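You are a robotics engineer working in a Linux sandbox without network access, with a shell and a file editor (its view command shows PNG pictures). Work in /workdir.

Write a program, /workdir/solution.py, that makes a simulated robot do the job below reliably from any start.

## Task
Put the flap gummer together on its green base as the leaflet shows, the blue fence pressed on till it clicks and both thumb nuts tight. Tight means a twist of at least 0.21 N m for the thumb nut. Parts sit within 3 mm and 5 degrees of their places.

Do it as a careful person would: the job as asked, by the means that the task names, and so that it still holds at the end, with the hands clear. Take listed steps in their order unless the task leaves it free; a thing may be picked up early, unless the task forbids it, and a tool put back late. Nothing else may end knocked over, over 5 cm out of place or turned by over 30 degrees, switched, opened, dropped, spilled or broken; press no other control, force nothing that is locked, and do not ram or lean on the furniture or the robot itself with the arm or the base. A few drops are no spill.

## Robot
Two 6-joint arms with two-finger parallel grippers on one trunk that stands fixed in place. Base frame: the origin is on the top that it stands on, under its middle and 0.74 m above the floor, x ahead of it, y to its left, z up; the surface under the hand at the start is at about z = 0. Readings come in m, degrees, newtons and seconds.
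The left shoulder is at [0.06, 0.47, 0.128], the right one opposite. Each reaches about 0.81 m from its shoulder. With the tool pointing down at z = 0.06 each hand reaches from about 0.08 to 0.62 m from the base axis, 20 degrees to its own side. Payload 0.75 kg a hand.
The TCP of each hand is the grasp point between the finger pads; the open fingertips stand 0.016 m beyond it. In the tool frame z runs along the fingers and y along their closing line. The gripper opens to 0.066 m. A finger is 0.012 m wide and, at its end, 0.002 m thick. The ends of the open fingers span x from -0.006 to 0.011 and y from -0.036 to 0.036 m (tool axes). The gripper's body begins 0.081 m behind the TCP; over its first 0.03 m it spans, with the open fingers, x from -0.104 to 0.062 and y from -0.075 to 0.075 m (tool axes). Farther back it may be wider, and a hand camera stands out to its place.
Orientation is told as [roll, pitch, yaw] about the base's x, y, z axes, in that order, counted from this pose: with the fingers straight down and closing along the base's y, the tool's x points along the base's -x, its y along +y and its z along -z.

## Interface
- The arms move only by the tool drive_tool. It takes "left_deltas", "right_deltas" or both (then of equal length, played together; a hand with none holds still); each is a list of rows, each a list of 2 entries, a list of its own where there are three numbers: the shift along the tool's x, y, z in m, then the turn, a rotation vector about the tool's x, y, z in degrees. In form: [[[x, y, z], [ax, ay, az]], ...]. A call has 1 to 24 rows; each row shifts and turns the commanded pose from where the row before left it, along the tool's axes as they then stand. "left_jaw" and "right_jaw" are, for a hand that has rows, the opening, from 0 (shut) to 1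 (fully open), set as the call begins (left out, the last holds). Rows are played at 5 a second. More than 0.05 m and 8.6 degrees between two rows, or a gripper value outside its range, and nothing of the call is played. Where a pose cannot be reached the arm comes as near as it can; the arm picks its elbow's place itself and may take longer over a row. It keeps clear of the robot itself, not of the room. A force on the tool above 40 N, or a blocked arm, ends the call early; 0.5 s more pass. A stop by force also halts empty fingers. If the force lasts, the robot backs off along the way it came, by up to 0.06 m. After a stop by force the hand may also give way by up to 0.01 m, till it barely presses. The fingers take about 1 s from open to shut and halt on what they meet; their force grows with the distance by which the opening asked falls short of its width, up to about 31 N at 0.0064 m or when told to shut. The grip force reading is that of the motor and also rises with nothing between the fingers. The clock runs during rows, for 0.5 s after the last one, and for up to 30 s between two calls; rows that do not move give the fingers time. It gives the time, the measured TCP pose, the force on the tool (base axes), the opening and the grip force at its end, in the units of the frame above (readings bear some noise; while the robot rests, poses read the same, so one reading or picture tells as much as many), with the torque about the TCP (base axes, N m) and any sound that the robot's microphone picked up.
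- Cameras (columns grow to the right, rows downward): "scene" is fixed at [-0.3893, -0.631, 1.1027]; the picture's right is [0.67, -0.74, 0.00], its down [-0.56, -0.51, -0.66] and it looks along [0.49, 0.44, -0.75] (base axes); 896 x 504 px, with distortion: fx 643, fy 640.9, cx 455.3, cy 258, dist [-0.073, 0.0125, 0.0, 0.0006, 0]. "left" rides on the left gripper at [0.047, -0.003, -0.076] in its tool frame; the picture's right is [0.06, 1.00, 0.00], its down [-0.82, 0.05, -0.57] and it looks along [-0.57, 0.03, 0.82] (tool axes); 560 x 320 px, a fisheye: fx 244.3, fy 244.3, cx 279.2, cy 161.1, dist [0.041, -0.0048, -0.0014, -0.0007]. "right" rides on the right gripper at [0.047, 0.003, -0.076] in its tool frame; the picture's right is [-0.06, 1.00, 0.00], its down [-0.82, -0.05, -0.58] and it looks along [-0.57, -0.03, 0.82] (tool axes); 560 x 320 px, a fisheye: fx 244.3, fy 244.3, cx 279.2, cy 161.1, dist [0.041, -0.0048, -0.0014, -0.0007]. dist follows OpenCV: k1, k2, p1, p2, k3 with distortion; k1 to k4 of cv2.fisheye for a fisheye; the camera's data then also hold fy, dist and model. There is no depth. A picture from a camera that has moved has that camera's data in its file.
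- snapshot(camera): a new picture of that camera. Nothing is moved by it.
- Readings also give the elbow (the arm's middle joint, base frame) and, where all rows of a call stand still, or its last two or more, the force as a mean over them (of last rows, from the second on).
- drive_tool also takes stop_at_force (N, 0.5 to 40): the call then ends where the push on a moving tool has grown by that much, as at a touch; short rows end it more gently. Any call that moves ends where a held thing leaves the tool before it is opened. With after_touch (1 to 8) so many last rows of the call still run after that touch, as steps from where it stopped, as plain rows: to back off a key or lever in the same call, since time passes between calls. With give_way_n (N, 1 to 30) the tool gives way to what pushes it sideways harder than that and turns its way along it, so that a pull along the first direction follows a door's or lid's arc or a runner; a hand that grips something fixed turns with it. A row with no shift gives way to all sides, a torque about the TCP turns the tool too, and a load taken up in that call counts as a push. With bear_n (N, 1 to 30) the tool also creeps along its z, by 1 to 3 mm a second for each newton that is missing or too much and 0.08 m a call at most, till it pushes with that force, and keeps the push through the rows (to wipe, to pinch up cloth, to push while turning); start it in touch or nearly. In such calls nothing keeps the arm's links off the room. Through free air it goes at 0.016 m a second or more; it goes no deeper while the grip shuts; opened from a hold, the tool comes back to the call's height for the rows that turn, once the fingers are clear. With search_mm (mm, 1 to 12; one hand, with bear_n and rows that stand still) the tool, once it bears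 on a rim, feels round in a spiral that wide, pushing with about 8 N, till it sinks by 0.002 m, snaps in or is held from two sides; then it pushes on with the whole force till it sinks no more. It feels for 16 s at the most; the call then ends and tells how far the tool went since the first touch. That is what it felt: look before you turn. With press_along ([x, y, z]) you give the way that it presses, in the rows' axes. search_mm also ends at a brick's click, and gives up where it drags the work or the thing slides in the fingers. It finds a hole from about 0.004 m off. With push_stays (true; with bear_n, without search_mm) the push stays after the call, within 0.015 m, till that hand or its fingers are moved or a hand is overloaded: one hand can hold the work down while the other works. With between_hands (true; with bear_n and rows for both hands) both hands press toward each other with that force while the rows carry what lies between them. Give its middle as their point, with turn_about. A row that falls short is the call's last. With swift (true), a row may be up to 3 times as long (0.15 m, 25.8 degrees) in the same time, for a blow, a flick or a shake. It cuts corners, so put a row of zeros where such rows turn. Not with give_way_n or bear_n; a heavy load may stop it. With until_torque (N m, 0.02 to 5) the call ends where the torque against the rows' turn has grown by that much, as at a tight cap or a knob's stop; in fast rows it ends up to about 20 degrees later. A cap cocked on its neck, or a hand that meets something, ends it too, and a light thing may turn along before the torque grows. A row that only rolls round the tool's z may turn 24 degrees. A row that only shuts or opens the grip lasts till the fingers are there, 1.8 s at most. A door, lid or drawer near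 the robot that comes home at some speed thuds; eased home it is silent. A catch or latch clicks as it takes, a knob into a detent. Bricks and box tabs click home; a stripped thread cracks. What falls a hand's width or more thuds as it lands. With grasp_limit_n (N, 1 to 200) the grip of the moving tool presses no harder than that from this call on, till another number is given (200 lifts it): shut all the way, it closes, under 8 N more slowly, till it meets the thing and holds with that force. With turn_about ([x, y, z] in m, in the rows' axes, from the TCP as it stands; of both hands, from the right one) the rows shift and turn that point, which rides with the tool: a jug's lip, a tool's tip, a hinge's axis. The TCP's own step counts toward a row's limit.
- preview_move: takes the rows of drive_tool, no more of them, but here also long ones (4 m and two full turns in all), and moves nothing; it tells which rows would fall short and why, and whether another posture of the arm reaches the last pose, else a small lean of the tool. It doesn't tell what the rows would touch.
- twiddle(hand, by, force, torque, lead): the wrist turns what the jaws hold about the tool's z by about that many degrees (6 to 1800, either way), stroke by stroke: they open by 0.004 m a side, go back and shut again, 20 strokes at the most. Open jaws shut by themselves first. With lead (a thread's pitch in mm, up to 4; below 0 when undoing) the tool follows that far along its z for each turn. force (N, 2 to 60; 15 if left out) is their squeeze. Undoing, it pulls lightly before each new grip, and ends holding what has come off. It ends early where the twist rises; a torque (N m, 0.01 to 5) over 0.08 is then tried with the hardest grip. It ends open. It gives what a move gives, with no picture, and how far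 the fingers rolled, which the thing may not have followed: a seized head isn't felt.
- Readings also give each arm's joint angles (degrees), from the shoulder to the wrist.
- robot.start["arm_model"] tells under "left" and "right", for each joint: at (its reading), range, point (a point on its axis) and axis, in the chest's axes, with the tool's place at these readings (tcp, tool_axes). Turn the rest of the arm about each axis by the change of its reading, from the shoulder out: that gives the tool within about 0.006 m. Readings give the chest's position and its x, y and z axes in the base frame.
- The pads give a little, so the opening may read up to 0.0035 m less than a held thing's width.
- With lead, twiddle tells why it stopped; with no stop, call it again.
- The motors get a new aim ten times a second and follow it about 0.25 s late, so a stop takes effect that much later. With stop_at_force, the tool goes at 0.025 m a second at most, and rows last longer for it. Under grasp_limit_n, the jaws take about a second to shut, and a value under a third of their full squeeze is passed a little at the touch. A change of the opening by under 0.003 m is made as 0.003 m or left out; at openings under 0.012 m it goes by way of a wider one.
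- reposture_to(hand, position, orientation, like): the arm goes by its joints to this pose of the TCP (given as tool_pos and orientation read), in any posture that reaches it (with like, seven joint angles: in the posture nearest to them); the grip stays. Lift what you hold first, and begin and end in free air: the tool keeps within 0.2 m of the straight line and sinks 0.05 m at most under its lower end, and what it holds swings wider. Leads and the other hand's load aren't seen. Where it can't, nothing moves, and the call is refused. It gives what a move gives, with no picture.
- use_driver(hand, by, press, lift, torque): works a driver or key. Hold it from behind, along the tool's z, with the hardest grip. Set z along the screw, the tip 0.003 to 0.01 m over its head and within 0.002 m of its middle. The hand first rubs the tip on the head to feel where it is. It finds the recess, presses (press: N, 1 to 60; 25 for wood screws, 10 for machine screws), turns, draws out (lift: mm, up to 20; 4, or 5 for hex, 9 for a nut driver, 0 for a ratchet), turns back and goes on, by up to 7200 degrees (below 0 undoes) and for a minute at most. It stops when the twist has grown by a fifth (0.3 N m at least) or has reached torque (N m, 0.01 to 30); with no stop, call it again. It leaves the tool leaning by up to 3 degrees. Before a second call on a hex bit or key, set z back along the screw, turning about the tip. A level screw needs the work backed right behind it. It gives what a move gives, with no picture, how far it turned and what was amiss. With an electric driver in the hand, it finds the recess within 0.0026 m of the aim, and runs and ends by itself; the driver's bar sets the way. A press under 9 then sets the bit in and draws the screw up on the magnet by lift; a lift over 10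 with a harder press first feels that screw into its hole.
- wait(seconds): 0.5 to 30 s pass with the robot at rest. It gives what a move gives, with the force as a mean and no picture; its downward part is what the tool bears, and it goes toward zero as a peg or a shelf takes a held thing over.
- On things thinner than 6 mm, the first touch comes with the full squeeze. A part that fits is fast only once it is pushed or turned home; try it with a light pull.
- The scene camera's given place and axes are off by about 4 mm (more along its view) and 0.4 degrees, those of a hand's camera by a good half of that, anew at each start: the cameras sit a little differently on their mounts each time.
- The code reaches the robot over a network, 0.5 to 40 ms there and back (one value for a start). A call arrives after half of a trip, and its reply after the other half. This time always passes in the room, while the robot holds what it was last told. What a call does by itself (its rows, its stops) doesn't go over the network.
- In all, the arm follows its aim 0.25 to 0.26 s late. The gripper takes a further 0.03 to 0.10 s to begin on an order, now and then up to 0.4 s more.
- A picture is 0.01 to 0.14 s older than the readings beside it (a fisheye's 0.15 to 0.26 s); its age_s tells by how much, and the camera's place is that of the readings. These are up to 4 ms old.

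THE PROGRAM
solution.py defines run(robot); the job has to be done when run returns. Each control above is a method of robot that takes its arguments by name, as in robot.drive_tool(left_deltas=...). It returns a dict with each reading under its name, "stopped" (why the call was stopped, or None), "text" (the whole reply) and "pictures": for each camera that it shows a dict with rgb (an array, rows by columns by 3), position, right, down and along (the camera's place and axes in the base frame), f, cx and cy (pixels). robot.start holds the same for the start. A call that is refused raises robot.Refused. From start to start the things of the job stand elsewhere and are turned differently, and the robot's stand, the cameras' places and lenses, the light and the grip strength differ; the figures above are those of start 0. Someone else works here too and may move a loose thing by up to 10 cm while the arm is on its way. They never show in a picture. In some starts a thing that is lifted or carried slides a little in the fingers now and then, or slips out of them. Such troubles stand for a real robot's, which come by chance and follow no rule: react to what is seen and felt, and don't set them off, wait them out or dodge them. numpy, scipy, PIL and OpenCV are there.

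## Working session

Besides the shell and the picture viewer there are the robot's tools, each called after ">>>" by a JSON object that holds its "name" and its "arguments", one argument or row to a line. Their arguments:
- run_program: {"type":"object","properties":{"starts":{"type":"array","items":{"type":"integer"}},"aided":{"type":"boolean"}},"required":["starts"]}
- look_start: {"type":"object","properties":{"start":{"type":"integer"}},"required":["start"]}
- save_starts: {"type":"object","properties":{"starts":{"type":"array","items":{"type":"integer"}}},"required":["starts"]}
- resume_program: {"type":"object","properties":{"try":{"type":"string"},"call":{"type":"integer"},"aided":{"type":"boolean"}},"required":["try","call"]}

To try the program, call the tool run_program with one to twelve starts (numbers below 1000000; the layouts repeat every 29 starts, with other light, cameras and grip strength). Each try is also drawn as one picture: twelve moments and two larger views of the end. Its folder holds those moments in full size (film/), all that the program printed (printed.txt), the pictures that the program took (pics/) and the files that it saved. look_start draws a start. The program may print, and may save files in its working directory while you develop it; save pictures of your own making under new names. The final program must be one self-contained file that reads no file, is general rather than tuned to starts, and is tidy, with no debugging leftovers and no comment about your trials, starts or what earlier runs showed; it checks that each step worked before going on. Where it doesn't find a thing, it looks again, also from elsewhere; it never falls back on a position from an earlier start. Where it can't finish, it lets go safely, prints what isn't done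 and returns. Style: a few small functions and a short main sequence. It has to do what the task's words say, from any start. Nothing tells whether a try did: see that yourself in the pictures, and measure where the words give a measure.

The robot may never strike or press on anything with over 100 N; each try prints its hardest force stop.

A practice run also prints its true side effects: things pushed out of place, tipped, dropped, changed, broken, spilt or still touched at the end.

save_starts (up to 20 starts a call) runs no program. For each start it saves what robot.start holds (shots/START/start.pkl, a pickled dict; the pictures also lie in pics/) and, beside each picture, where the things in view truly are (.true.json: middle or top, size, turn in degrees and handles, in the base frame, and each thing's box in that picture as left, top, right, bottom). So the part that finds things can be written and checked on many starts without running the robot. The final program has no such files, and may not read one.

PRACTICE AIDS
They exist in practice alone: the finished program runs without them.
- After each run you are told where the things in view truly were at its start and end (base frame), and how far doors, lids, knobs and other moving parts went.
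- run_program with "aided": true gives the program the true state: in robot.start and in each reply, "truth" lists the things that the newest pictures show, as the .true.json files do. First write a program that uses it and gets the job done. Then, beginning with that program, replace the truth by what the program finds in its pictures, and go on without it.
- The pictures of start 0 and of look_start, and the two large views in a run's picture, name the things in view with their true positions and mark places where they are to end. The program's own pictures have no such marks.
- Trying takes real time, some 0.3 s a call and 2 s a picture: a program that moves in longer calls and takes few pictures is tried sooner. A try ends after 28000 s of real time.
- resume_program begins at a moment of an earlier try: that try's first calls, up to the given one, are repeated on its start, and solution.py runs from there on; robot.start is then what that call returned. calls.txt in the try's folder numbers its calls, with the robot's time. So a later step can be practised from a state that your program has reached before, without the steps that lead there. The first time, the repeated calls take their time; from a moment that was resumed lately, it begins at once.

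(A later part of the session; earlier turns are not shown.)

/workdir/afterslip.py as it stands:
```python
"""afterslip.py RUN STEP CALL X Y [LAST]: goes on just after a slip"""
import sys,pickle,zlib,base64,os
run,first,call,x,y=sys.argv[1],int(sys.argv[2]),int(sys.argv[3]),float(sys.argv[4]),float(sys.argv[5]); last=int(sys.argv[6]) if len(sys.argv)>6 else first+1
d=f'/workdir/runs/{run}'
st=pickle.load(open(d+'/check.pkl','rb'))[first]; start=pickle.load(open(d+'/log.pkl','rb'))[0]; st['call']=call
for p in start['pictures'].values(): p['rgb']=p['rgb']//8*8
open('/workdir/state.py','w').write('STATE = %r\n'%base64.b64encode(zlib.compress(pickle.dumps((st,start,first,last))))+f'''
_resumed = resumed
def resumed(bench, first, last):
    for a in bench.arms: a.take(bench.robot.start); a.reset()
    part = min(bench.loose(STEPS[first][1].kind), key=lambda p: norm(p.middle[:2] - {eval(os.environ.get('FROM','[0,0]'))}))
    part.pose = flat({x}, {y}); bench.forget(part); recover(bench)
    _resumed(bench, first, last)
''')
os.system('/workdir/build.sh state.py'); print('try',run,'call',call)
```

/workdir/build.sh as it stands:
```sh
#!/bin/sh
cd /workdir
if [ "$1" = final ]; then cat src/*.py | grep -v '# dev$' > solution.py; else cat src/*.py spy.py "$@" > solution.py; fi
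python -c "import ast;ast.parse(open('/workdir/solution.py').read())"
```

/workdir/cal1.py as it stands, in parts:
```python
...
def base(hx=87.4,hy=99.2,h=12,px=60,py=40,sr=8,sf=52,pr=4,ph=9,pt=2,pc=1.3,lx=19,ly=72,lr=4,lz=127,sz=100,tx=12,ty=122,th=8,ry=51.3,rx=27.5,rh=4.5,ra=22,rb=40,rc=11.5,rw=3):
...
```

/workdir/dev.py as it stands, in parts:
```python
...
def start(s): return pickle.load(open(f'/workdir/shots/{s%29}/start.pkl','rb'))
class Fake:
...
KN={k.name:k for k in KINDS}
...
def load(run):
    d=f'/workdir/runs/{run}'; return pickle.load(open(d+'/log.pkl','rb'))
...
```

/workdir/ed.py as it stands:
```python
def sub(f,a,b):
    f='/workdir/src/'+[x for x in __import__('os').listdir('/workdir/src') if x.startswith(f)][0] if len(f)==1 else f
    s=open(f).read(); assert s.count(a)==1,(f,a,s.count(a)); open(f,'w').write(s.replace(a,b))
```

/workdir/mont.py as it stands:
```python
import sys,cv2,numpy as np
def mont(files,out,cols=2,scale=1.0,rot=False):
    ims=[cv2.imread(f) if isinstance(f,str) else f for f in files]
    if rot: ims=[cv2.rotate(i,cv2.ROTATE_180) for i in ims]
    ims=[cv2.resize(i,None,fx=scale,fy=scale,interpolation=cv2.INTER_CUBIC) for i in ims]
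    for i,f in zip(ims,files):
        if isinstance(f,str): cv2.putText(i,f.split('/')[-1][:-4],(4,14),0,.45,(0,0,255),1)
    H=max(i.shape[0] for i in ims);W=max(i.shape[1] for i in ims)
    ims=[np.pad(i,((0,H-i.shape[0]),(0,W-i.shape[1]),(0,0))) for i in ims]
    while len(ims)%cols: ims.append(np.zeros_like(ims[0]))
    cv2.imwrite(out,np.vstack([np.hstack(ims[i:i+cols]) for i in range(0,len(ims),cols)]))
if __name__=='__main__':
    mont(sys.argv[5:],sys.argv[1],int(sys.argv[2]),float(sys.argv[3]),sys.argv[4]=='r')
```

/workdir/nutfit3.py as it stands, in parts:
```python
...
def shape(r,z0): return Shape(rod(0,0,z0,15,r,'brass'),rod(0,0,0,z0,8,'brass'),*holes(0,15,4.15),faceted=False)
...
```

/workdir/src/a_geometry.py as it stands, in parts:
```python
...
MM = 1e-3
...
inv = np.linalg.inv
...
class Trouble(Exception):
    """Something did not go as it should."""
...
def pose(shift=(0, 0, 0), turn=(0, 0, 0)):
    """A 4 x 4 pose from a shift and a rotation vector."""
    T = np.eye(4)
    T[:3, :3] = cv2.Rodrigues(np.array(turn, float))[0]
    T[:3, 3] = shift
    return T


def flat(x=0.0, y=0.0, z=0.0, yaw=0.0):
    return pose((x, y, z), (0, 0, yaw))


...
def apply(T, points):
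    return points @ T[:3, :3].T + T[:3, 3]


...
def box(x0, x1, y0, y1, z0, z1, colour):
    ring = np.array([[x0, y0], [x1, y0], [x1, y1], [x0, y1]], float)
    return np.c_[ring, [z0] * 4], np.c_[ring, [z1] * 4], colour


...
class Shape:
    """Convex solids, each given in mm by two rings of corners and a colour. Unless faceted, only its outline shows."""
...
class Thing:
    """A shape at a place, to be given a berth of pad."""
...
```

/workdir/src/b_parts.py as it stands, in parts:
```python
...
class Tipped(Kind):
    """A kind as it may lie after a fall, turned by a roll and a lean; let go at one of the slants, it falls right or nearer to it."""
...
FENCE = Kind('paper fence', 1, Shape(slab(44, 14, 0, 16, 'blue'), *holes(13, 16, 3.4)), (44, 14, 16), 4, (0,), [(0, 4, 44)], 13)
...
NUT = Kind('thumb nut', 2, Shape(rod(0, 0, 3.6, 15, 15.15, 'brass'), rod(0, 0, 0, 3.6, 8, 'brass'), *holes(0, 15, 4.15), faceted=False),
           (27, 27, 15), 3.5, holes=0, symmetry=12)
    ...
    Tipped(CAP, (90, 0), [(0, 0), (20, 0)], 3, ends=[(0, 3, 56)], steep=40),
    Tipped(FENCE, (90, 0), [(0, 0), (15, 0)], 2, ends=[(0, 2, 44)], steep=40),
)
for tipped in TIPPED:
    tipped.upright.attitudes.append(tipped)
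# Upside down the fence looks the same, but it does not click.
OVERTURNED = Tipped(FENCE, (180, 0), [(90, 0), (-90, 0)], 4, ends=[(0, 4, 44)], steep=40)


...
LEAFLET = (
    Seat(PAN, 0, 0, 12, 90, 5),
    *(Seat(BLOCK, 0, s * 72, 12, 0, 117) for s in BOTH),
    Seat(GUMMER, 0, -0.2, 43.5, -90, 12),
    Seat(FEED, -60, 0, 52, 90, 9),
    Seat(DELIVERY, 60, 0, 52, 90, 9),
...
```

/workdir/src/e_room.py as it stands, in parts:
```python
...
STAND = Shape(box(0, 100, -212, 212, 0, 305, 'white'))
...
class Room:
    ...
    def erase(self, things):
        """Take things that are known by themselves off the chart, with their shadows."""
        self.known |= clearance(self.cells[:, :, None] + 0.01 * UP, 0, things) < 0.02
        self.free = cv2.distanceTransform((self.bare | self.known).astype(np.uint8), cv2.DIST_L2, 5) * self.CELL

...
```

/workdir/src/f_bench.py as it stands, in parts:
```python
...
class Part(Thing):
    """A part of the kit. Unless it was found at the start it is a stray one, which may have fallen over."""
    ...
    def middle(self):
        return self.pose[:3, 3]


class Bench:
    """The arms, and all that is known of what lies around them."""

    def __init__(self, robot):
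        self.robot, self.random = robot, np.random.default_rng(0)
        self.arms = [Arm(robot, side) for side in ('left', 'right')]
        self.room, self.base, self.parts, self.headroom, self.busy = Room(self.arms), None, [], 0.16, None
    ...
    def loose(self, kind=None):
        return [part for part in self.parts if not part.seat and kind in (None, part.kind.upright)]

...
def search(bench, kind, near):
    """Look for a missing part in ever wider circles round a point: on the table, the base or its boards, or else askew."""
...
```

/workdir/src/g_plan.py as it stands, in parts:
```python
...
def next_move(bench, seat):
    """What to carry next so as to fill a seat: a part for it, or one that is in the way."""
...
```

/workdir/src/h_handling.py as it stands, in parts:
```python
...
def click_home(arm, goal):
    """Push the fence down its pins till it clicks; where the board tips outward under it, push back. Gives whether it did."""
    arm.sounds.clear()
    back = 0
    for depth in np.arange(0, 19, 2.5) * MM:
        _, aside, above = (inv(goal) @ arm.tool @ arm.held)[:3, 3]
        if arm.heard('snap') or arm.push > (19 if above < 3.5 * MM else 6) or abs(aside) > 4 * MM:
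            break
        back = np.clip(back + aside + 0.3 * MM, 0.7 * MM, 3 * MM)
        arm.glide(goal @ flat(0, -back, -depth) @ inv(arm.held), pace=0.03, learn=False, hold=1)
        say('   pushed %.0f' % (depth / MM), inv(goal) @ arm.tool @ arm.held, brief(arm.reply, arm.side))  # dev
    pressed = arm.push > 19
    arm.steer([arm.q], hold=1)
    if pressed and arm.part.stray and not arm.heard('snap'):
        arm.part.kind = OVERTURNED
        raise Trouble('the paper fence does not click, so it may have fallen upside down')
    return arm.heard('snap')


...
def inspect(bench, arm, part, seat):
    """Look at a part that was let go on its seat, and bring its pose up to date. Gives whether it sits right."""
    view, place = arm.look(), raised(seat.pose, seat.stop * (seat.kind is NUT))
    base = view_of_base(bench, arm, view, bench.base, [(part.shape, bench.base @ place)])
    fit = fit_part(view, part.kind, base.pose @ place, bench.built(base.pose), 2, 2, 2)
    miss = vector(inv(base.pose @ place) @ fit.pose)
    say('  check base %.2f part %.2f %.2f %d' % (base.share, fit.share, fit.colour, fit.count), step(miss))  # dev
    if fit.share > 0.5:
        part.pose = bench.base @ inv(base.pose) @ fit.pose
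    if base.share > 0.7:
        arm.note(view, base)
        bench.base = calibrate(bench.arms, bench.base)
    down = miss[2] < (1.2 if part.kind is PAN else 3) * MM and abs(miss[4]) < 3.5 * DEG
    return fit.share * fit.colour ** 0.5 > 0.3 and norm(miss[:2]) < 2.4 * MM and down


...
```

```bash
cd /workdir && grep -n -E "MOVE|!!|^[a-z]|twists|DROPPED|check base" runs/053_start145/printed.txt | sed -n '14,75p' | cut -c1-150
```

```text
160: 260 MOVE feed board left score -0.0 seat grip [-3.0 0.0 18.0 | 0.0 0.0 180.0] from [303.7 460.0 0.0 | 0.0 0.0 57.1] to [250.6 1.8 52.0 | 0.0 0.0 
182: 286   check base 0.84 part 1.00 0.80 222 [-0.0 0.4 -1.4 | -0.5 0.1 0.1]
183: 286 MOVE delivery board left score -0.4 seat grip [4.0 0.0 18.1 | 0.0 6.0 0.0] from [576.5 282.1 0.0 | 0.0 0.0 130.1] to [370.8 2.4 52.0 | 0.0 0.
207: 315   check base 0.83 part 0.99 0.96 238 [0.5 -0.3 0.4 | 0.3 0.5 0.4]
208: 315 MOVE paper fence right score -4.6 relay grip [-4.0 0.0 20.1 | -9.4 -0.0 179.8] from [376.2 -382.2 0.0 | 0.0 0.0 0.9] to [166.8 36.1 0.0 | 0.0
221: 339 MOVE paper fence left score -0.6 seat grip [-4.0 0.0 20.1 | -9.4 -0.0 179.8] from [167.2 35.4 -0.9 | 0.0 0.0 175.2] to [250.2 60.1 62.0 | 0.0
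241: 364 !! drive_tool F [0.6, 1.2, 11.7] {'heard': 'snap'}
245: 370   check base 0.78 part 0.97 0.94 119 [0.7 -0.0 -0.3 | 0.0 -1.8 0.4]
246: 370 MOVE bearing block* right score -2.7 relay grip [3.1 0.0 42.7 | 52.6 0.0 172.1] from [275.3 -166.3 0.1 | 0.0 0.0 101.8] to [437.4 -346.9 17.6
262: 402 MOVE bearing block right score -3.8 relay grip [20.0 0.0 41.1 | 0.0 6.0 0.0] from [422.7 -333.0 0.0 | 0.0 0.0 134.4] to [160.0 56.4 0.0 | 0.0
264:the bearing block lies another way up
265: 408 MOVE bearing block* right score -4.4 relay grip [0.0 8.8 30.4 | -32.1 32.1 85.8] from [424.5 -332.5 0.0 | 0.0 0.0 133.6] to [118.3 -96.2 9.0 
281: 438 MOVE bearing block right score -7.9 relay grip [0.0 6.2 32.7 | -15.7 15.7 89.0] from [114.0 -30.7 0.0 | 0.0 0.0 99.8] to [160.3 -16.4 0.0 | -
293: 459 MOVE bearing block left score -0.2 seat grip [20.0 0.0 41.1 | 0.0 6.0 0.0] from [160.2 -15.0 1.0 | -0.0 -0.0 -174.4] to [309.6 74.7 48.5 | 0.
324: 496   check base 0.78 part 0.79 0.72 94 [0.3 0.4 2.3 | 0.1 0.6 -0.3]
325: 496 MOVE bearing block* left score -22.1 relay grip [-4.3 0.0 20.3 | 0.0 -41.0 0.0] from [133.4 -104.9 0.8 | -0.0 -0.0 -121.8] to [398.7 207.0 0.
340: 521 MOVE bearing block* left score -4.1 relay grip [-0.0 -5.4 19.7 | 37.5 -37.5 84.2] from [399.4 205.8 -1.1 | 0.0 0.0 94.5] to [578.9 263.8 18.0
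356: 554 MOVE bearing block* left score -4.3 relay grip [0.0 9.4 29.2 | -37.5 37.5 84.2] from [566.1 265.6 0.4 | 0.0 0.0 90.9] to [82.1 67.8 9.0 | 51.
358:the bearing block lies another way up
359: 561 MOVE bearing block left score -3.7 relay grip [20.0 0.0 41.1 | 0.0 6.0 0.0] from [565.8 262.3 0.0 | 0.0 0.0 91.3] to [160.4 -4.2 0.0 | 0.0 0.
373: 585 MOVE bearing block right score -0.2 seat grip [20.0 0.0 41.1 | 0.0 6.0 0.0] from [159.5 -4.2 -0.2 | 0.0 0.0 35.4] to [310.5 -69.2 48.5 | 0.0 
401: 619   check base 0.76 part 0.83 0.70 100 [0.2 -0.4 0.3 | 0.3 0.0 -0.3]
402: 619 MOVE rubber roller left score -0.2 seat grip [4.0 0.0 9.1 | 0.0 6.0 0.0] from [218.1 276.3 25.2 | -0.5 0.5 80.1] to [309.9 2.7 80.0 | 0.0 0.0
429: 649   check base 0.68 part 0.63 0.96 127 [0.1 0.5 0.7 | 0.5 -0.9 -0.2]
430: 649 MOVE bearing cap right score -4.6 relay grip [12.1 0.0 20.2 | 9.4 0.0 179.8] from [426.9 -220.3 0.0 | 0.0 0.0 177.1] to [159.1 -42.9 0.0 | 0.
439: 667 DROPPED bearing cap [190.9 -79.6 93.3 | 178.7 1.4 -5.8]
440:dropped for practice
443: 676 MOVE bearing cap* right score -5.0 relay grip [-0.0 -1.9 20.9 | 21.2 -21.2 88.2] from [198.5 -117.9 0.0 | 0.0 0.0 142.0] to [408.4 -312.0 7.5
459: 706 MOVE bearing cap right score -4.6 relay grip [17.0 0.0 19.5 | 0.0 0.0 0.0] from [398.5 -310.8 0.0 | 0.0 0.0 79.0] to [157.0 -46.6 0.0 | 0.0 0
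475: 732 MOVE bearing cap left score -1.1 seat grip [13.3 0.0 20.9 | 20.4 0.0 178.8] from [157.5 -45.8 -0.9 | 0.0 0.0 -8.4] to [309.4 74.7 85.0 | 0.0 
495: 757 !! drive_tool F [1.9, -2.6, 4.9] {'stopped': 'stopped in row 4 (left hand): it sank and bears again, or is held from two sides; the commanded
503: 766   check base 0.84 part 0.64 0.89 87 [-0.0 0.5 0.0 | -0.7 -0.1 -0.1]
504: 766 MOVE bearing cap right score -9.1 seat grip [21.2 0.0 18.7 | 0.0 27.0 0.0] from [39.2 -180.2 0.0 | 0.0 0.0 26.5] to [310.3 -69.2 85.0 | 0.0 0
530: 798   check base 0.73 part 0.60 0.97 59 [0.0 -0.9 0.1 | -0.0 -0.0 -0.1]
531: 798 MOVE tie bar left score -1.0 seat grip [5.2 0.0 18.0 | 0.0 13.0 0.0] from [500.3 106.5 0.0 | 0.0 0.0 84.9] to [327.7 1.9 101.0 | 0.0 0.0 90.3
556: 830   check base 0.71 part 0.91 0.85 185 [-0.7 -0.4 0.9 | 0.1 -1.1 0.1]
557: 830 MOVE thumb nut right score -5.0 relay grip [-0.1 0.0 20.0 | 0.0 -6.0 0.0] from [295.6 -337.6 0.0 | 0.0 0.0 -0.0] to [181.6 27.4 0.0 | 0.0 0.0
566: 849 DROPPED thumb nut [180.7 26.9 79.8 | -178.9 11.4 8.9]
567:dropped for practice
570: 858 MOVE thumb nut left score -1.2 seat grip [1.0 0.0 19.5 | 0.0 0.0 0.0] from [180.5 17.4 0.0 | 0.0 0.0 -0.0] to [327.3 73.8 111.0 | 0.0 0.0 90.
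592: 886   check base 0.68 part 0.82 0.87 77 [0.5 -1.6 1.4 | -0.1 -0.1 -0.6]
593: 886 MOVE thumb nut right score -3.6 relay grip [0.1 0.0 20.0 | 9.4 0.0 179.8] from [112.9 -207.6 0.4 | 0.0 0.0 -0.0] to [249.5 -161.8 0.0 | -0.0 
603: 906 DROPPED thumb nut [250.5 -161.8 79.9 | -110.9 135.1 6.2]
604:dropped for practice
607: 915 MOVE thumb nut right score -0.0 seat grip [1.0 0.0 19.5 | 0.0 0.0 0.0] from [258.8 -196.0 0.0 | 0.0 0.0 148.2] to [328.2 -70.2 111.0 | 0.0 0.
633: 946   check base 0.69 part 0.79 0.79 67 [-0.3 -0.9 -8.4 | 1.6 0.0 1.1]
634: 950 MOVE tighten nut left score 0 turn
641: 965   twists [ 0.03  0.   -0.04  0.05  0.  ] idle 0.07 w 0.03  27.4
660:1001 !! drive_tool F [1.0, -2.0, 1.6] {'stopped': 'stopped in row 10 (left hand): the torque grew by the amount asked; the commanded pose is now t
663:1007 MOVE tighten nut left score 0 turn
670:1027   twists [0.22 0.26 0.32 0.3  0.25 0.19 0.13 0.03 0.22 0.27] idle 0.05 w 0.0292 slip 27.3
672:1034 MOVE tighten nut right score 0 turn
679:1050   twists [-0.01  0.01  0.01  0.01  0.02] idle 0.07 w 0.03  26.8
717:1125 MOVE tighten nut right score 0 turn
724:1141   twists [ 0.01  0.02  0.01  0.01 -0.01] idle 0.07 w 0.0296  26.7
762:1216 MOVE tighten nut right score 0 turn
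769:1232   twists [-0.06  0.01 -0.01 -0.03 -0.02] idle 0.06 w 0.03  26.9
776:the fingers missed the thumb nut
777:1249 MOVE tighten nut right score 0 turn
784:1264   twists [-0.02  0.01  0.    0.02  0.  ] idle 0.06 w 0.03  27.0
822:1340 MOVE tighten nut right score 0 turn
829:1355   twists [ 0.02  0.01 -0.01  0.04 -0.01] idle 0.06 w 0.03  27.0
```

```bash
cd /workdir && grep -n -E "MOVE|!!|^[a-z]|twists|DROPPED|check base| width " runs/053_start154/printed.txt | sed -n '38,75p' | cut -c1-210; echo; grep -n -E "MOVE|!!|^[a-z]|twists|DROPPED|check base" runs/053_start151/printed.txt | tail -22 | cut -c1-150; python - <<'E'
import glob,re
z=[]
for f in sorted(glob.glob('/workdir/runs/0[45]*/printed.txt')):
    last=''
    for l in open(f):
        if 'MOVE' in l: last=l
        if 'check base' in l and 'thumb nut' in last:
            m=re.search(r'part (\S+) .*\[(\S+) (\S+) (\S+) ',l); z.append((float(m[4]),float(m[1]),f.split('/')[3]))
z.sort(); print(len(z),z[:9],z[-5:])
E
```

```text
276: 431 MOVE bearing block right score -5.4 relay grip [20.0 0.0 41.1 | 0.0 6.0 0.0] from [281.8 -154.4 0.0 | 0.0 0.0 17.9] to [176.1 -6.1 0.0 | 0.0 0.0 7.7]
282: 442    width 17.3 [-0.1 0.0 0.1 | 0.0 -0.5 0.0]
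284: 448 DROPPED bearing block [195.1 -2.7 102.6 | 11.0 -173.5 0.4]
285:dropped for practice
288: 457 MOVE bearing block* right score -5.5 relay grip [0.0 8.8 30.4 | -32.1 32.1 85.8] from [185.0 -23.6 0.0 | 0.0 0.0 9.3] to [434.6 -273.6 9.0 | 56.3 -86.4 -86.4]
290:the bearing block lies another way up
291: 463 MOVE bearing block left score -1.0 seat grip [15.3 0.0 42.4 | 20.4 0.0 178.8] from [185.0 -25.9 0.0 | 0.0 0.0 9.1] to [313.9 124.1 48.5 | 0.0 0.0 0.3]
299: 476    width 17.3 [-1.2 0.0 0.3 | -0.0 -0.3 0.0]
311: 487 !! drive_tool F [1.8, -2.5, 3.1] {'stopped': 'stopped in row 4 (left hand): it sank and bears again, or is held from two sides; the commanded pose is now the measured one', 'the left tool went since th
318: 495   check base 0.87 part 0.88 0.47 95 [0.7 1.1 1.4 | -0.3 -0.2 0.2]
319: 495 MOVE bearing block right score -1.0 seat grip [12.0 0.0 41.1 | -9.4 -0.0 179.8] from [457.6 -172.4 0.0 | 0.0 0.0 164.3] to [315.0 -20.5 48.5 | 0.0 0.0 0.3]
327: 510    width 17.3 [-0.4 0.0 -1.8 | 0.0 -0.3 0.0]
350: 535   check base 0.85 part 0.89 0.42 96 [-0.2 -0.1 0.7 | 0.2 -0.3 -0.0]
351: 535 MOVE rubber roller left score -0.0 seat grip [3.0 0.0 9.0 | 0.0 0.0 0.0] from [400.4 407.9 18.1 | -2.0 1.5 107.9] to [315.2 52.4 80.0 | 0.0 0.0 90.3]
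358: 547    width 35.1 [0.2 0.0 -0.3 | 0.0 0.0 0.0]
377: 564   check base 0.76 part 0.77 0.89 134 [0.3 1.0 -0.1 | -1.0 0.4 -0.1]
378: 564 MOVE bearing cap left score -4.1 seat grip [20.2 0.0 19.2 | 0.0 20.0 0.0] from [465.2 -16.0 0.0 | 0.0 0.0 89.7] to [314.9 124.4 85.0 | 0.0 0.0 0.3]
385: 576    width 16.9 [-1.1 0.0 1.2 | 0.0 0.5 0.0]
398: 588 !! drive_tool F [0.3, 0.3, 3.4] {'stopped': 'stopped in row 4 (left hand): it sank and bears again, or is held from two sides; the commanded pose is now the measured one', 'the left tool went since the
405: 596   check base 0.85 part 0.51 0.88 63 [0.1 0.3 3.6 | 0.1 0.3 -0.3]
407: 598   check base 0.87 part 0.43 0.90 48 [-0.1 0.3 2.2 | -0.1 0.0 -0.4]
408: 598 MOVE bearing cap right score -3.4 seat grip [10.0 0.0 19.6 | -9.4 -0.0 179.8] from [289.0 -282.1 0.0 | 0.0 0.0 28.4] to [316.4 -20.0 85.0 | 0.0 0.0 0.2]
415: 610    width 16.8 [-0.0 0.0 -1.0 | 0.0 -0.7 0.0]
430: 624 !! drive_tool F [0.8, -0.4, 1.3] {'stopped': 'stopped in row 4 (right hand): it sank and bears again, or is held from two sides; the commanded pose is now the measured one', 'the right tool went since 
434: 627 !! drive_tool F [-0.4, -1.1, -1.0] {'stopped': 'stopped in row 4 (right hand): it sank and bears again, or is held from two sides; the commanded pose is now the measured one', 'the right tool went sinc
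442: 636   check base 0.86 part 0.88 0.76 135 [-0.7 1.0 -1.0 | -0.6 -0.6 1.1]
443: 636 MOVE tie bar left score -0.0 seat grip [3.0 0.0 18.0 | 0.0 0.0 0.0] from [443.0 211.4 0.3 | 0.0 0.0 83.1] to [335.4 52.4 101.0 | 0.0 0.0 90.2]
451: 649    width 23.2 [-0.4 0.0 -0.4 | 0.0 -0.1 0.0]
453: 655 DROPPED tie bar [330.9 52.7 174.4 | 126.4 -126.5 2.4]
454:dropped for practice
457: 665 MOVE tie bar left score -17.8 relay grip [3.0 -1.3 20.5 | 7.5 0.0 0.0] from [368.8 71.6 61.3 | 0.0 0.0 88.9] to [474.1 129.9 0.0 | 0.0 0.0 -74.5]
464: 675    width 23.8 [-0.3 0.0 -1.1 | 0.0 0.3 -0.0]
471: 689 MOVE tie bar left score -0.0 seat grip [3.0 0.0 18.0 | 0.0 0.0 0.0] from [474.0 130.3 -1.1 | 0.0 0.0 -74.3] to [335.4 52.4 101.0 | 0.0 0.0 90.2]
478: 699    width 23.2 [1.5 0.0 -0.6 | 0.0 0.6 0.0]
497: 719   check base 0.90 part 0.83 0.61 152 [-0.5 0.8 -0.2 | 0.1 -0.9 0.3]
498: 719 MOVE thumb nut left score -5.7 relay grip [2.5 0.0 20.6 | 31.3 0.0 177.3] from [218.9 -99.6 0.0 | 0.0 0.0 -0.2] to [460.2 119.5 0.0 | 0.0 0.0 58.3]
505: 730    width 30.0 [-0.1 0.0 0.6 | 0.0 -0.0 0.0]
511: 742 MOVE thumb nut left score -0.0 seat grip [1.0 0.0 19.5 | 0.0 0.0 0.0] from [459.3 119.5 0.2 | 0.0 0.0 58.5] to [335.2 124.3 111.0 | 0.0 0.0 90.2]

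468:dropped for practice
471: 672 MOVE thumb nut left score -0.0 seat grip [1.0 0.0 19.5 | 0.0 0.0 0.0] from [449.7 148.5 0.0 | 0.0 0.0 -0.1] to [333.8 123.4 111.0 | 0.0 0.0 9
496: 701   check base 0.77 part 0.77 0.74 60 [0.1 -1.6 -7.2 | 1.4 -0.0 0.2]
497: 701 MOVE thumb nut right score -7.2 relay grip [-4.4 0.0 19.9 | -31.3 -0.0 177.3] from [73.4 -185.9 0.0 | 0.0 0.0 0.2] to [380.8 -107.5 0.0 | -0.
510: 725 MOVE thumb nut right score -1.0 seat grip [-1.0 0.0 19.5 | 0.0 0.0 180.0] from [380.5 -107.7 1.3 | -0.0 -0.0 -177.3] to [334.3 -20.8 111.0 | 
532: 751   check base 0.82 part 0.83 0.83 76 [0.3 1.0 1.4 | -0.4 0.3 0.2]
533: 755 MOVE tighten nut left score 0 turn
540: 770   twists [0.01 0.01 0.02 0.05 0.02] idle 0.05 w 0.03  33.2
547: 783 !! drive_tool F [-0.5, 0.6, 1.6] {'stopped': 'stopped in row 4 (left hand): the torque grew by the amount asked; the commanded pose is now th
550: 789 MOVE tighten nut left score 0 turn
557: 804   twists [-0.03 -0.02 -0.02  0.02  0.02] idle 0.05 w 0.03  33.1
564: 817 !! drive_tool F [0.4, -0.8, 1.0] {'stopped': 'stopped in row 3 (left hand): the torque grew by the amount asked; the commanded pose is now th
567: 823 MOVE tighten nut left score 0 turn
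574: 838   twists [ 0.    0.04  0.01  0.01 -0.01] idle 0.07 w 0.0292  33.4
578:the fingers missed the thumb nut
579: 849 MOVE tighten nut left score 0 turn
586: 865   twists [0.03 0.03 0.06 0.03 0.38 0.98] idle 0.04 w 0.0304  32.8
588: 873 MOVE tighten nut right score 0 turn
595: 889   twists [-0.02 -0.02 -0.03 -0.03 -0.02] idle 0.07 w 0.0292  33.1
617: 932 !! drive_tool F [0.2, 1.7, 1.0] {'stopped': 'stopped in row 23 (right hand): the torque grew by the amount asked; the commanded pose is now t
620: 939 MOVE tighten nut right score 0 turn
627: 953   twists [0.12 0.36 0.42] idle 0.05 w 0.0292  32.6
87 [(-8.4, 0.79, '053_start145'), (-8.2, 0.82, '053_start152'), (-8.0, 0.81, '053_start154'), (-7.8, 0.83, '052_start142'), (-7.2, 0.77, '053_start151'), (-0.9, 0.77, '043_start90'), (-0.3, 0.89, '052_start142'), (-0.2, 0.87, '043_start88'), (-0.1, 0.93, '051_start120')] [(2.1, 0.52, '050_start119'), (2.1, 0.81, '051_start119'), (2.1, 0.85, '043_start79'), (2.6, 0.58, '050_start119'), (4.6, 0.66, '050_start119')]
```

```bash
cd /workdir && python - <<'E'
from ed import sub
sub('b', """ends=[(0, 2, 44)], steep=40),
)""", """ends=[(0, 2, 44)], steep=40),
    Tipped(NUT, (90, 0), [(0, 0), (15, 0)], 7, ends=[(0, 7, 30.3)], symmetry=1, steep=45),
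)""")
sub('b', """# Upside down the fence looks the same, but it does not click.
OVERTURNED = Tipped(FENCE, (180, 0), [(90, 0), (-90, 0)], 4, ends=[(0, 4, 44)], steep=40)
""", """# Upside down these look much the same, but the fence does not click and the nut does not take its thread.
OVERTURNED = {FENCE: Tipped(FENCE, (180, 0), [(90, 0), (-90, 0)], 4, ends=[(0, 4, 44)], steep=40),
              NUT: Tipped(NUT, (180, 0), [(0, 90), (0, -90)], 1.5, symmetry=12, steep=45)}
""")
sub('f', """        return self.pose[:3, 3]

""", """        return self.pose[:3, 3]

    def overturned(self):
        \"\"\"Take the part to be upside down from now on; gives the trouble to raise.\"\"\"
        self.kind = OVERTURNED[self.kind]
        self.shape = self.kind.shape
        return Trouble(f'the {self.kind.name} seems to be upside down')

""")
sub('h', """        arm.part.kind = OVERTURNED
        raise Trouble('the paper fence does not click, so it may have fallen upside down')
""", """        raise arm.part.overturned()
""")
sub('h', """    if fit.share > 0.5:
        part.pose = bench.base @ inv(base.pose) @ fit.pose
""", """    if fit.share > 0.5:
        part.pose = bench.base @ inv(base.pose) @ fit.pose
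        if part.kind is NUT and part.stray and miss[2] < -4 * MM:
            part.pose = bench.base @ seat.pose
            raise part.overturned()
""")
E
cat > tnutflip.py <<'E'
from dev import *
ck=pickle.load(open('runs/053_start151/check.pkl','rb'))
for run in ('053_start151','053_start145','053_start152','053_start155'):
  st=pickle.load(open(f'runs/{run}/check.pkl','rb'))[14]
  b=Bench(Fake(start(0))); r=b.room; b.base=st['base']; b.headroom=.035
  for name,T,seat in st['parts']:
    b.parts.append(Part(KN[name],T)); b.parts[-1].seat=None if seat is None else LEAFLET[seat]
  n=r.bare.size; r.bare=np.unpackbits(st['bare'])[:n].reshape(r.bare.shape)>0; r.known=np.unpackbits(st['known'])[:n].reshape(r.bare.shape)>0; r.corner=st['corner']; r.erase([])
  walls=Shape(box(0,1000,-3000,1000,-1000,2000,'table'),box(-3000,1000,0,1000,-1000,2000,'table')); r.leaflets=[Thing(STAND,T) for T in st['sheets']]; r.things=[*r.robot,Thing(walls,flat(*r.corner)),*r.leaflets]
  p=b.loose(NUT)[0]; seat=LEAFLET[14]; p.pose=b.base@seat.pose; p.overturned()
  def show(mv): 
    g=mv.part.kind.grips[mv.grip]; print(run,mv.arm.side,'%.1f'%mv.score,'pick z',(mv.part.pose@mv.part.kind.turns[mv.turn]@g)[:3,2].round(2),'put z',(mv.goal@g)[:3,2].round(2),'goal',mv.goal[:3,3].round(3),mv.goal[:3,2].round(2))
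  t=time.time(); mv=next_move(b,seat); show(mv)
  b.parts.remove(p); T=mv.goal@p.kind.lies; k=NUT.attitudes[1]; c=apply(T,NUT.shape.middle); ax=T[:3,2]
  q=Part(k,flat(c[0],c[1],0,np.arctan2(ax[1],ax[0])+np.pi/2)); b.parts.append(q); print('  axis check',(q.pose@k.lies)[:3,2].round(2),ax.round(2))
  show(next_move(b,seat)); print('  %.0fs'%(time.time()-t))
E
timeout 200 python tnutflip.py; grep -n -B1 -A3 "DROPPED thumb" runs/053_start151/printed.txt | cut -c1-200
```

```text
053_start151 left -2.1 pick z [-0.37 -0.65 -0.67] put z [-0.45 -0.49 -0.74] goal [ 0.094 -0.042  0.015] [ 0.68  0.74 -0.  ]
  axis check [-0.68 -0.74  0.  ] [-0.68 -0.74  0.  ]
053_start151 right -22.1 pick z [-0.55  0.5  -0.67] put z [-0.66 -0.34 -0.67] goal [ 0.093 -0.073  0.   ] [0. 0. 1.]
  4s
053_start145 left -2.1 pick z [ 0.   -0.74 -0.67] put z [-0.58 -0.34 -0.74] goal [0.287 0.452 0.015] [ 0.86  0.5  -0.  ]
  axis check [-0.86 -0.5   0.  ] [-0.86 -0.5   0.  ]
053_start145 left -6.1 pick z [ 0.48  0.28 -0.83] put z [-0.66  0.02 -0.75] goal [0.325 0.267 0.007] [ 0.97 -0.03  0.26]
  4s
053_start152 left -2.1 pick z [-0.37 -0.65 -0.67] put z [ 0.62  0.26 -0.74] goal [0.521 0.481 0.015] [-0.92 -0.39 -0.  ]
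  axis check [0.92 0.39 0.  ] [0.92 0.39 0.  ]
053_start152 left -5.6 pick z [-0.52 -0.22 -0.83] put z [-0.21 -0.62 -0.75] goal [0.409 0.278 0.007] [0.31 0.92 0.26]
  4s
053_start155 left -2.1 pick z [-0.38 -0.64 -0.67] put z [-0.   -0.67 -0.74] goal [ 0.225 -0.105  0.015] [ 0.  1. -0.]
  axis check [-0. -1.  0.] [-0. -1.  0.]
053_start155 right -4.7 pick z [ 0.    0.56 -0.83] put z [ 0.18  0.63 -0.75] goal [ 0.434 -0.058  0.007] [-0.26 -0.93  0.26]
  4s
466- 659    held 0.96 87 [0.4 0.1 -2.5 | 0.0 0.0 -0.0]
467: 663 DROPPED thumb nut [463.3 98.0 84.6 | 143.7 101.4 -13.4]
468-dropped for practice
469- 669    seems 0 0.71 [449.7 148.5 0.0 | 0.0 0.0 -0.1]
470- 672    borne out 0.51 [1.4 -0.9 0.0 | -0.0 0.1 -0.2]
```

```bash
cd /workdir && FROM='[0.468,0.026]' python afterslip.py 053_start151 13 663 0.46 0.10 14
```

```text
try 053_start151 call 663
```

>>> {"name": "resume_program", "arguments": {
  "try": "053_start151",
  "call": 663,
  "aided": true
}}

```text
start 151: the program ran to its end; ended at 1091 s after 146 calls; force stops 0; side effects: none; picture: runs/054_start151/film.png
truly, at the start (base frame, m): paste pan middle [0.466, 0.201, 0.011], turned 39.0 degrees; bearing block middle [0.244, 0.216, 0.018], turned -85.0 degrees; bearing block middle [0.136, -0.048, 0.018], turned 79.0 degrees; bearing block middle [0.099, 0.026, 0.018], turned 14.0 degrees; bearing block middle [0.409, -0.224, 0.018], turned -174.0 degrees; gumming roller middle [0.076, 0.237, 0.019], turned -57.0 degrees; rubber roller middle [0.483, 0.45, 0.028], turned -102.0 degrees; feed board middle [0.359, 0.526, 0.01], turned -37.0 degrees; delivery board middle [0.494, 0.408, 0.005], turned -92.0 degrees; bearing cap middle [0.477, -0.095, 0.008], turned 124.0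 degrees; bearing cap middle [0.354, -0.272, 0.008], turned -147.0 degrees; tie bar middle [0.593, 0.396, 0.005], turned 74.0 degrees; paper fence middle [0.339, -0.172, 0.008], turned 29.0 degrees; thumb nut middle [0.068, -0.186, 0.008], turned 93.0 degrees; thumb nut middle [0.468, 0.026, 0.008], turned -73.0 degrees; roller rest middle [0.282, 0.335, 0.018], turned -90.0 degrees
truly, at the end (base frame, m): paste pan middle [0.312, 0.05, 0.023], turned 90.0 degrees; bearing block middle [0.313, 0.122, 0.03], turned -90.0 degrees; bearing block middle [0.311, 0.122, 0.067], turned 90.0 degrees; bearing block middle [0.312, -0.022, 0.067], turned -90.0 degrees; bearing block middle [0.312, -0.021, 0.03], turned 90.0 degrees; gumming roller middle [0.312, 0.041, 0.044], turned -90.0 degrees; rubber roller middle [0.312, 0.049, 0.08], turned -90.0 degrees; feed board middle [0.252, 0.05, 0.062], turned -90.0 degrees; delivery board middle [0.372, 0.051, 0.057], turned -90.0 degrees; bearing cap middle [0.312, -0.022, 0.093], turned -90.0 degrees; bearing cap middle [0.312, 0.122, 0.093], turned -90.0 degrees; tie bar middle [0.33, 0.05, 0.106], turned 90.0 degrees; paper fence middle [0.252, 0.108, 0.07], turned -90.0 degrees; thumb nut middle [0.068, -0.186, 0.008], turned 93.0 degrees; thumb nut middle [0.331, 0.122, 0.126], turned 135.0 degrees; letter g block middle [0.377, -0.375, 0.012], turned -83.0 degrees
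7 0.8 -0.1] F [2.2, -3.8, 6.9] 
 794    lowered -4 [-2.4 -1.3 7.6 | -0.8 1.3 0.2] F [0.6, -1.5, 12.9] 
 795 !! drive_tool F [-0.5, -1.0, 2.2] {'stopped': 'stopped in row 4 (left hand): it sank and bears again, or is held from two sides; the commanded pose is now the measured one', 'the left tool went since the first touch': [0.0, 0.001, -0.0056], 'stopped in row 4 (left hand)': 'it sank and bears again, or is held from two sides; the commanded pose is now the measured one'}
 796       bear 6 {'search_mm': 3} F [2.0, -3.3, 4.1]  
 796   caught 0 [-1.3 -0.6 1.8 | 0.2 0.9 0.1] F [2.0, -3.3, 4.1] 
 797    lowered -1 [-1.2 -0.7 1.7 | -0.2 0.5 0.2] F [3.8, -2.4, 7.5] 
 799       bear 6 {'search_mm': 4} F [-0.6, 0.8, 7.2]  
 799   caught 1 [-1.3 -0.7 0.9 | 0.8 -1.0 -0.2] F [-0.6, 0.8, 7.2] 
 801    opened [-0.1 -0.1 -0.1 | -0.0 -0.0 -0.0] 0.1
 804    base 0.80 350 [0.4 0.0 -0.5 | 0.0 -0.4 0.0]
 804   check base 0.80 part 0.81 0.89 77 [0.3 -0.3 1.0 | -0.5 0.4 0.9]
                                                                                                                                                                                                                                                                                                                                                                                                                                                                                                                                                                                                                                                                                                                                                                                                                                                                                                                                                                                                                                                                                                                                                                                                                                                                                                                                                                                                                                                                                     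                                                                       cpu 26 calls 146 peak MB 320
```

```bash
cd /workdir && grep -E "MOVE|^[a-z]|check base|seems|borne|attitudes|follow| width |askew|grasp miss" runs/054_start151/printed.txt | cut -c1-200
```

```text
 671    seems 0 0.65 [450.3 147.4 0.0 | 0.0 0.0 0.0]
 674    borne out 0.52 [0.0 0.5 0.0 | 0.0 0.0 -0.1]
 674 MOVE thumb nut left score -0.0 seat grip [1.0 0.0 19.5 | 0.0 0.0 0.0] from [450.3 147.4 0.0 | 0.0 0.0 0.0] to [333.8 123.4 111.0 | 0.0 0.0 90.2]
 677    attitudes [0.81, 0.0]
 678    follow 0.79 0.89 67 [2.0 -0.0 -5.0 | -0.0 0.0 0.1]
 680    follow 0.65 0.75 72 [-0.2 0.5 0.4 | -0.0 -0.0 -0.0]
 682    follow 0.58 0.75 73 [0.1 0.1 0.5 | -0.0 -0.0 -0.1]
 685    grasp miss [-0.6 0.2 0.6 | -0.0 -0.2 0.1]
 686    width 30.0 [-0.5 0.0 0.6 | 0.0 -0.2 0.0]
 704   check base 0.78 part 0.83 0.77 63 [0.2 -1.1 -7.9 | 1.4 -0.2 -0.1]
the thumb nut seems to be upside down
 707 MOVE thumb nut* left score -2.1 relay grip [6.8 0.0 16.7 | 73.2 0.0 164.4] from [333.8 123.4 111.0 | 0.0 0.0 0.2] to [478.9 382.5 15.2 | -51.9 -78.7 -51.9]
 711    attitudes [0.55, 0.0, 0.59]
 712    follow 0.77 0.75 48 [1.1 1.2 1.2 | 0.0 0.3 -0.5]
 714    follow 0.59 0.64 60 [0.4 -0.0 0.6 | -0.1 0.1 0.3]
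 716    follow 0.37 0.63 38 [-0.5 0.9 -1.0 | -0.0 0.0 -0.8]
 718    grasp miss [-1.2 0.4 0.8 | -0.3 -0.6 0.5]
 719    width 30.0 [-0.6 0.0 1.4 | -0.0 -0.6 -0.0]
 736    seems 1 0.48 [475.6 385.8 0.0 | 0.0 0.0 19.9]
 739    borne out 0.60 [-1.1 -0.3 0.0 | -0.1 -0.0 1.0]
 739 MOVE thumb nut* left score -4.1 relay grip [-0.0 -5.4 23.7 | 37.5 -37.5 84.2] from [475.6 385.8 0.0 | 0.0 0.0 19.9] to [536.8 449.7 7.2 | -42.2 -78.7 102.5]
 743    attitudes [0.0, 0.76]
 744    follow 0.89 0.82 56 [-0.6 0.7 0.1 | -0.2 -0.1 1.6]
 746    follow 0.54 0.81 69 [0.1 2.4 -1.6 | 0.0 0.1 -1.7]
 748    follow 0.59 0.81 76 [0.1 -1.6 1.3 | -0.3 0.0 -1.3]
 750    grasp miss [-0.3 0.7 1.5 | 0.8 -0.9 -0.8]
 751    width 29.6 [-1.7 -0.0 -0.5 | 0.0 -0.6 0.0]
 769    seems 0 0.88 [524.2 439.4 0.0 | 0.0 0.0 -0.1]
 772    borne out 0.74 [-0.3 1.7 0.0 | -0.1 0.0 -0.1]
 772 MOVE thumb nut left score -0.0 seat grip [1.0 0.0 19.5 | 0.0 0.0 0.0] from [524.2 439.4 0.0 | 0.0 0.0 -0.1] to [333.8 123.4 111.0 | 0.0 0.0 90.2]
 775    attitudes [0.81, 0.0]
 776    follow 0.87 0.95 74 [0.0 0.6 -1.1 | -0.0 -0.2 -0.5]
 778    follow 0.73 0.91 81 [0.1 0.6 0.6 | -0.1 -0.0 0.9]
 780    follow 0.67 0.86 85 [0.9 0.0 -1.7 | 0.1 0.0 0.8]
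 783    grasp miss [-1.3 -0.2 -0.5 | 0.1 -0.4 -0.1]
 784    width 29.2 [-1.0 0.0 -1.1 | 0.0 -0.4 0.0]
 804   check base 0.80 part 0.81 0.89 77 [0.3 -0.3 1.0 | -0.5 0.4 0.9]
```

```bash
cd /workdir && sed -n '/^ 266 DROPPED/,/check base/p' runs/053_start149/printed.txt | grep -E "MOVE|^[a-z]|check base|seems|borne|attitudes|follow| width |held|centre" | cut -c1-200; python - <<'E'
import pickle,numpy as np
st,log=pickle.load(open('/workdir/runs/053_start145/log.pkl','rb'))
for n in (403,406,436,440,462,496,520,556,560,600,620,830):
    r=log[n][2]; print(n,[((np.array(t['centre'])*1e3).round().tolist(),t['tilt']) for t in r.get('truth') or [] if t['name']=='bearing block'])
st,log=pickle.load(open('/workdir/runs/053_start149/log.pkl','rb'))
for n in (266,270,273,277,280,284,290,300):
    r=log[n][2]; print(n,[((np.array(t['centre'])*1e3).round().tolist(),t['tilt'],t['yaw']) for t in r.get('truth') or [] if t['name']=='gumming roller'])
E
cat show.py | head -40
```

```text
dropped for practice
 271    seems 0 0.60 [342.9 168.9 18.1 | 20.8 -6.9 142.1]
 274    borne out 0.64 [-5.8 -4.4 1.7 | 1.4 18.3 10.0]
 274 MOVE gumming roller left score -1.7 seat grip [2.0 0.0 12.5 | 0.0 0.0 180.0] from [342.9 168.9 18.1 | 20.8 -6.9 142.1] to [309.2 50.8 43.5 | 0.0 0.0 -89.8]
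 277    attitudes [0.66]
 278    follow 0.68 0.88 120 [4.4 -8.4 4.1 | 0.6 0.1 4.6]
 280    follow 0.75 0.80 171 [0.9 -0.6 4.7 | 0.0 5.2 0.8]
 282    follow 0.88 0.78 263 [-0.5 -1.1 2.6 | -1.6 6.3 2.5]
 285    width 35.9 [-0.5 0.0 0.8 | 0.0 -6.7 0.0]
 287    held 0.88 214 [-1.1 0.0 0.1 | -0.1 -3.6 0.9]
 290    held 0.77 174 [-1.6 0.1 -0.1 | -0.1 -2.7 0.8]
 292    held 0.59 99 [-1.4 -0.6 -0.4 | 0.1 -2.6 0.3]
 294    held 0.68 81 [-1.3 -0.2 -0.4 | 0.0 -2.5 0.5]
 300 !! drive_tool F [0.2, 1.0, 2.2] {'stopped': 'stopped in row 4 (left hand): it sank and bears again, or is held from two sides; the commanded pose is now the measured one', 'the left tool went sin
 306    held 0.72 75 [-1.3 0.0 -0.7 | -0.0 -2.8 0.3]
 306   centre from [0.4 0.7 0.7 | 0.5 -0.5 0.3]
 311   centred [0.6 0.1 0.8 | 0.4 -0.3 -0.3]
 316   check base 0.83 part 0.79 0.89 66 [0.1 0.4 -0.2 | 0.0 -0.5 -0.4]
403 [([422.0, -334.0, 18.0], 180), ([312.0, 73.0, 30.0], 0), ([116.0, -27.0, 18.0], 0), ([312.0, -73.0, 30.0], 0)]
406 [([422.0, -334.0, 18.0], 180), ([312.0, 73.0, 30.0], 0), ([116.0, -27.0, 18.0], 0), ([312.0, -73.0, 30.0], 0)]
436 [([134.0, -106.0, 9.0], 90), ([312.0, 73.0, 30.0], 0), ([116.0, -27.0, 18.0], 0), ([312.0, -73.0, 30.0], 0)]
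440 [([134.0, -106.0, 9.0], 90), ([312.0, 73.0, 30.0], 0), ([116.0, -27.0, 18.0], 0), ([312.0, -73.0, 30.0], 0)]
462 [([134.0, -106.0, 9.0], 90), ([312.0, 73.0, 30.0], 0), ([163.0, -16.0, 18.0], 0), ([312.0, -73.0, 30.0], 0)]
496 [([134.0, -106.0, 9.0], 90), ([312.0, 73.0, 30.0], 0), ([312.0, 72.0, 69.0], 2), ([312.0, -73.0, 30.0], 0)]
520 [([403.0, 202.0, 9.0], 90), ([312.0, 73.0, 30.0], 0), ([312.0, 72.0, 69.0], 2), ([312.0, -73.0, 30.0], 0)]
556 [([571.0, 259.0, 18.0], 0), ([312.0, 73.0, 30.0], 0), ([312.0, 72.0, 69.0], 2), ([312.0, -73.0, 30.0], 0)]
560 [([571.0, 259.0, 18.0], 0), ([312.0, 73.0, 30.0], 0), ([312.0, 72.0, 69.0], 2), ([312.0, -73.0, 30.0], 0)]
600 [([315.0, -72.0, 173.0], 0), ([312.0, 73.0, 30.0], 0), ([312.0, 72.0, 69.0], 2)]
620 [([312.0, -72.0, 67.0], 0), ([312.0, 73.0, 30.0], 0), ([312.0, 72.0, 69.0], 2)]
830 [([312.0, -72.0, 67.0], 0), ([312.0, 73.0, 30.0], 0), ([312.0, 72.0, 69.0], 2), ([312.0, -73.0, 30.0], 0)]
266 [([358.0, 174.0, 31.0], 68, -30.0)]
270 [([358.0, 174.0, 31.0], 68, -30.0)]
273 [([358.0, 174.0, 31.0], 68, -30.0)]
277 [([358.0, 174.0, 31.0], 68, -30.0)]
280 [([358.0, 174.0, 31.0], 68, -30.0)]
284 [([358.0, 174.0, 31.0], 68, -30.0)]
290 [([313.0, 57.0, 66.0], 93, 90.0)]
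300 [([313.0, 59.0, 44.0], 95, 90.0)]
from dev import *
SH={k.name:k.shape for k in (*KINDS,BASE)}; SH.update({'tipped%d'%i:k.shape for i,k in enumerate(TIPPED)})
class Run:
    def __init__(s,run):
        d=f'/workdir/runs/{run}'; s.start,s.log=pickle.load(open(d+'/log.pkl','rb')); s.fits=pickle.load(open(d+'/fits.pkl','rb'))
    def at(s,n): return [f for f in s.fits if f['n']==n]
    def view(s,n):
        name,kw,r=s.log[n-1]; side=kw['camera']; f=s.at(n)[0]
        w=next(l[2][side+'_width'] for l in s.log[n-2::-1] if isinstance(l[2],dict) and side+'_width' in l[2])
        v=View(r['pictures'][side],f['camera'],[(finger_shape(w),f['tool'])]); v.tool=f['tool']; v.truth=r.get('truth'); v.width=w; return v
    def bodies(s,f,key='bodies',fitted=False):
        M=f['pose']@inv(f['bodies'][0][1]) if fitted else np.eye(4)
        return [(SH[n],M@T) for n,T in f[key]]
    def refit(s,f,v=None):
        return fit_pose(v or s.view(f['n']),s.bodies(f),f['doubt'],s.bodies(f,'around'),f['coarse'])
    def picture(s,n,k=2.5,refit=False):
        v=s.view(n); best={}
        for f in s.at(n):
            if refit:
                g=s.refit(f,v); print(n,f['who'],f['bodies'][0][0],'%.2f %d -> %.2f %d'%(f['share'],f['count'],g.share,g.count),(vector(inv(f['pose'])@g.pose)*[1e3,1e3,1e3,57.3,57.3,57.3]).round(1)); f=dict(f,pose=g.pose,share=g.share)
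            key=f['bodies'][0][0]
            if key not in best or f['share']>best[key]['share']+.1: best[key]=f
        im=cv2.resize((200*v.image[...,::-1].clip(0,1.35)**.7).astype(np.uint8),None,fx=k,fy=k,interpolation=cv2.INTER_CUBIC)
        for f,c in zip(best.values(),[(0,0,255),(255,255,0),(255,0,255)]*9):
            for p in (Edges(v,s.bodies(f,fitted=True),s.bodies(f,'around'),gap=2.5,most=3000).pixels+.5)*k-.5: cv2.circle(im,tuple((p*16).round().astype(int)),12,c,-1,cv2.LINE_AA,4)
        im=cv2.rotate(im,cv2.ROTATE_180); cv2.putText(im,str(n),(8,24),0,.8,(0,255,255),2); return im
if __name__=='__main__':
    a=sys.argv[1:]; refit='r' in a; crop='c' in a; a=[x for x in a if x not in 'rc']
    ims=[]
    for x in a:
        if '_' in x: R=Run(x); ck=pickle.load(open(f'/workdir/runs/{x}/check.pkl','rb')); first=0 if 0 in ck or not ck else min(c['call'] for c in ck.values()); continue
        im=R.picture(int(x)-first,3 if crop else 1.7,refit); ims.append(cv2.resize(im[250:850,480:1200],None,fx=.8,fy=.8) if crop else im)
    mont(ims,'/workdir/v/a.png',3 if crop else 2)
```

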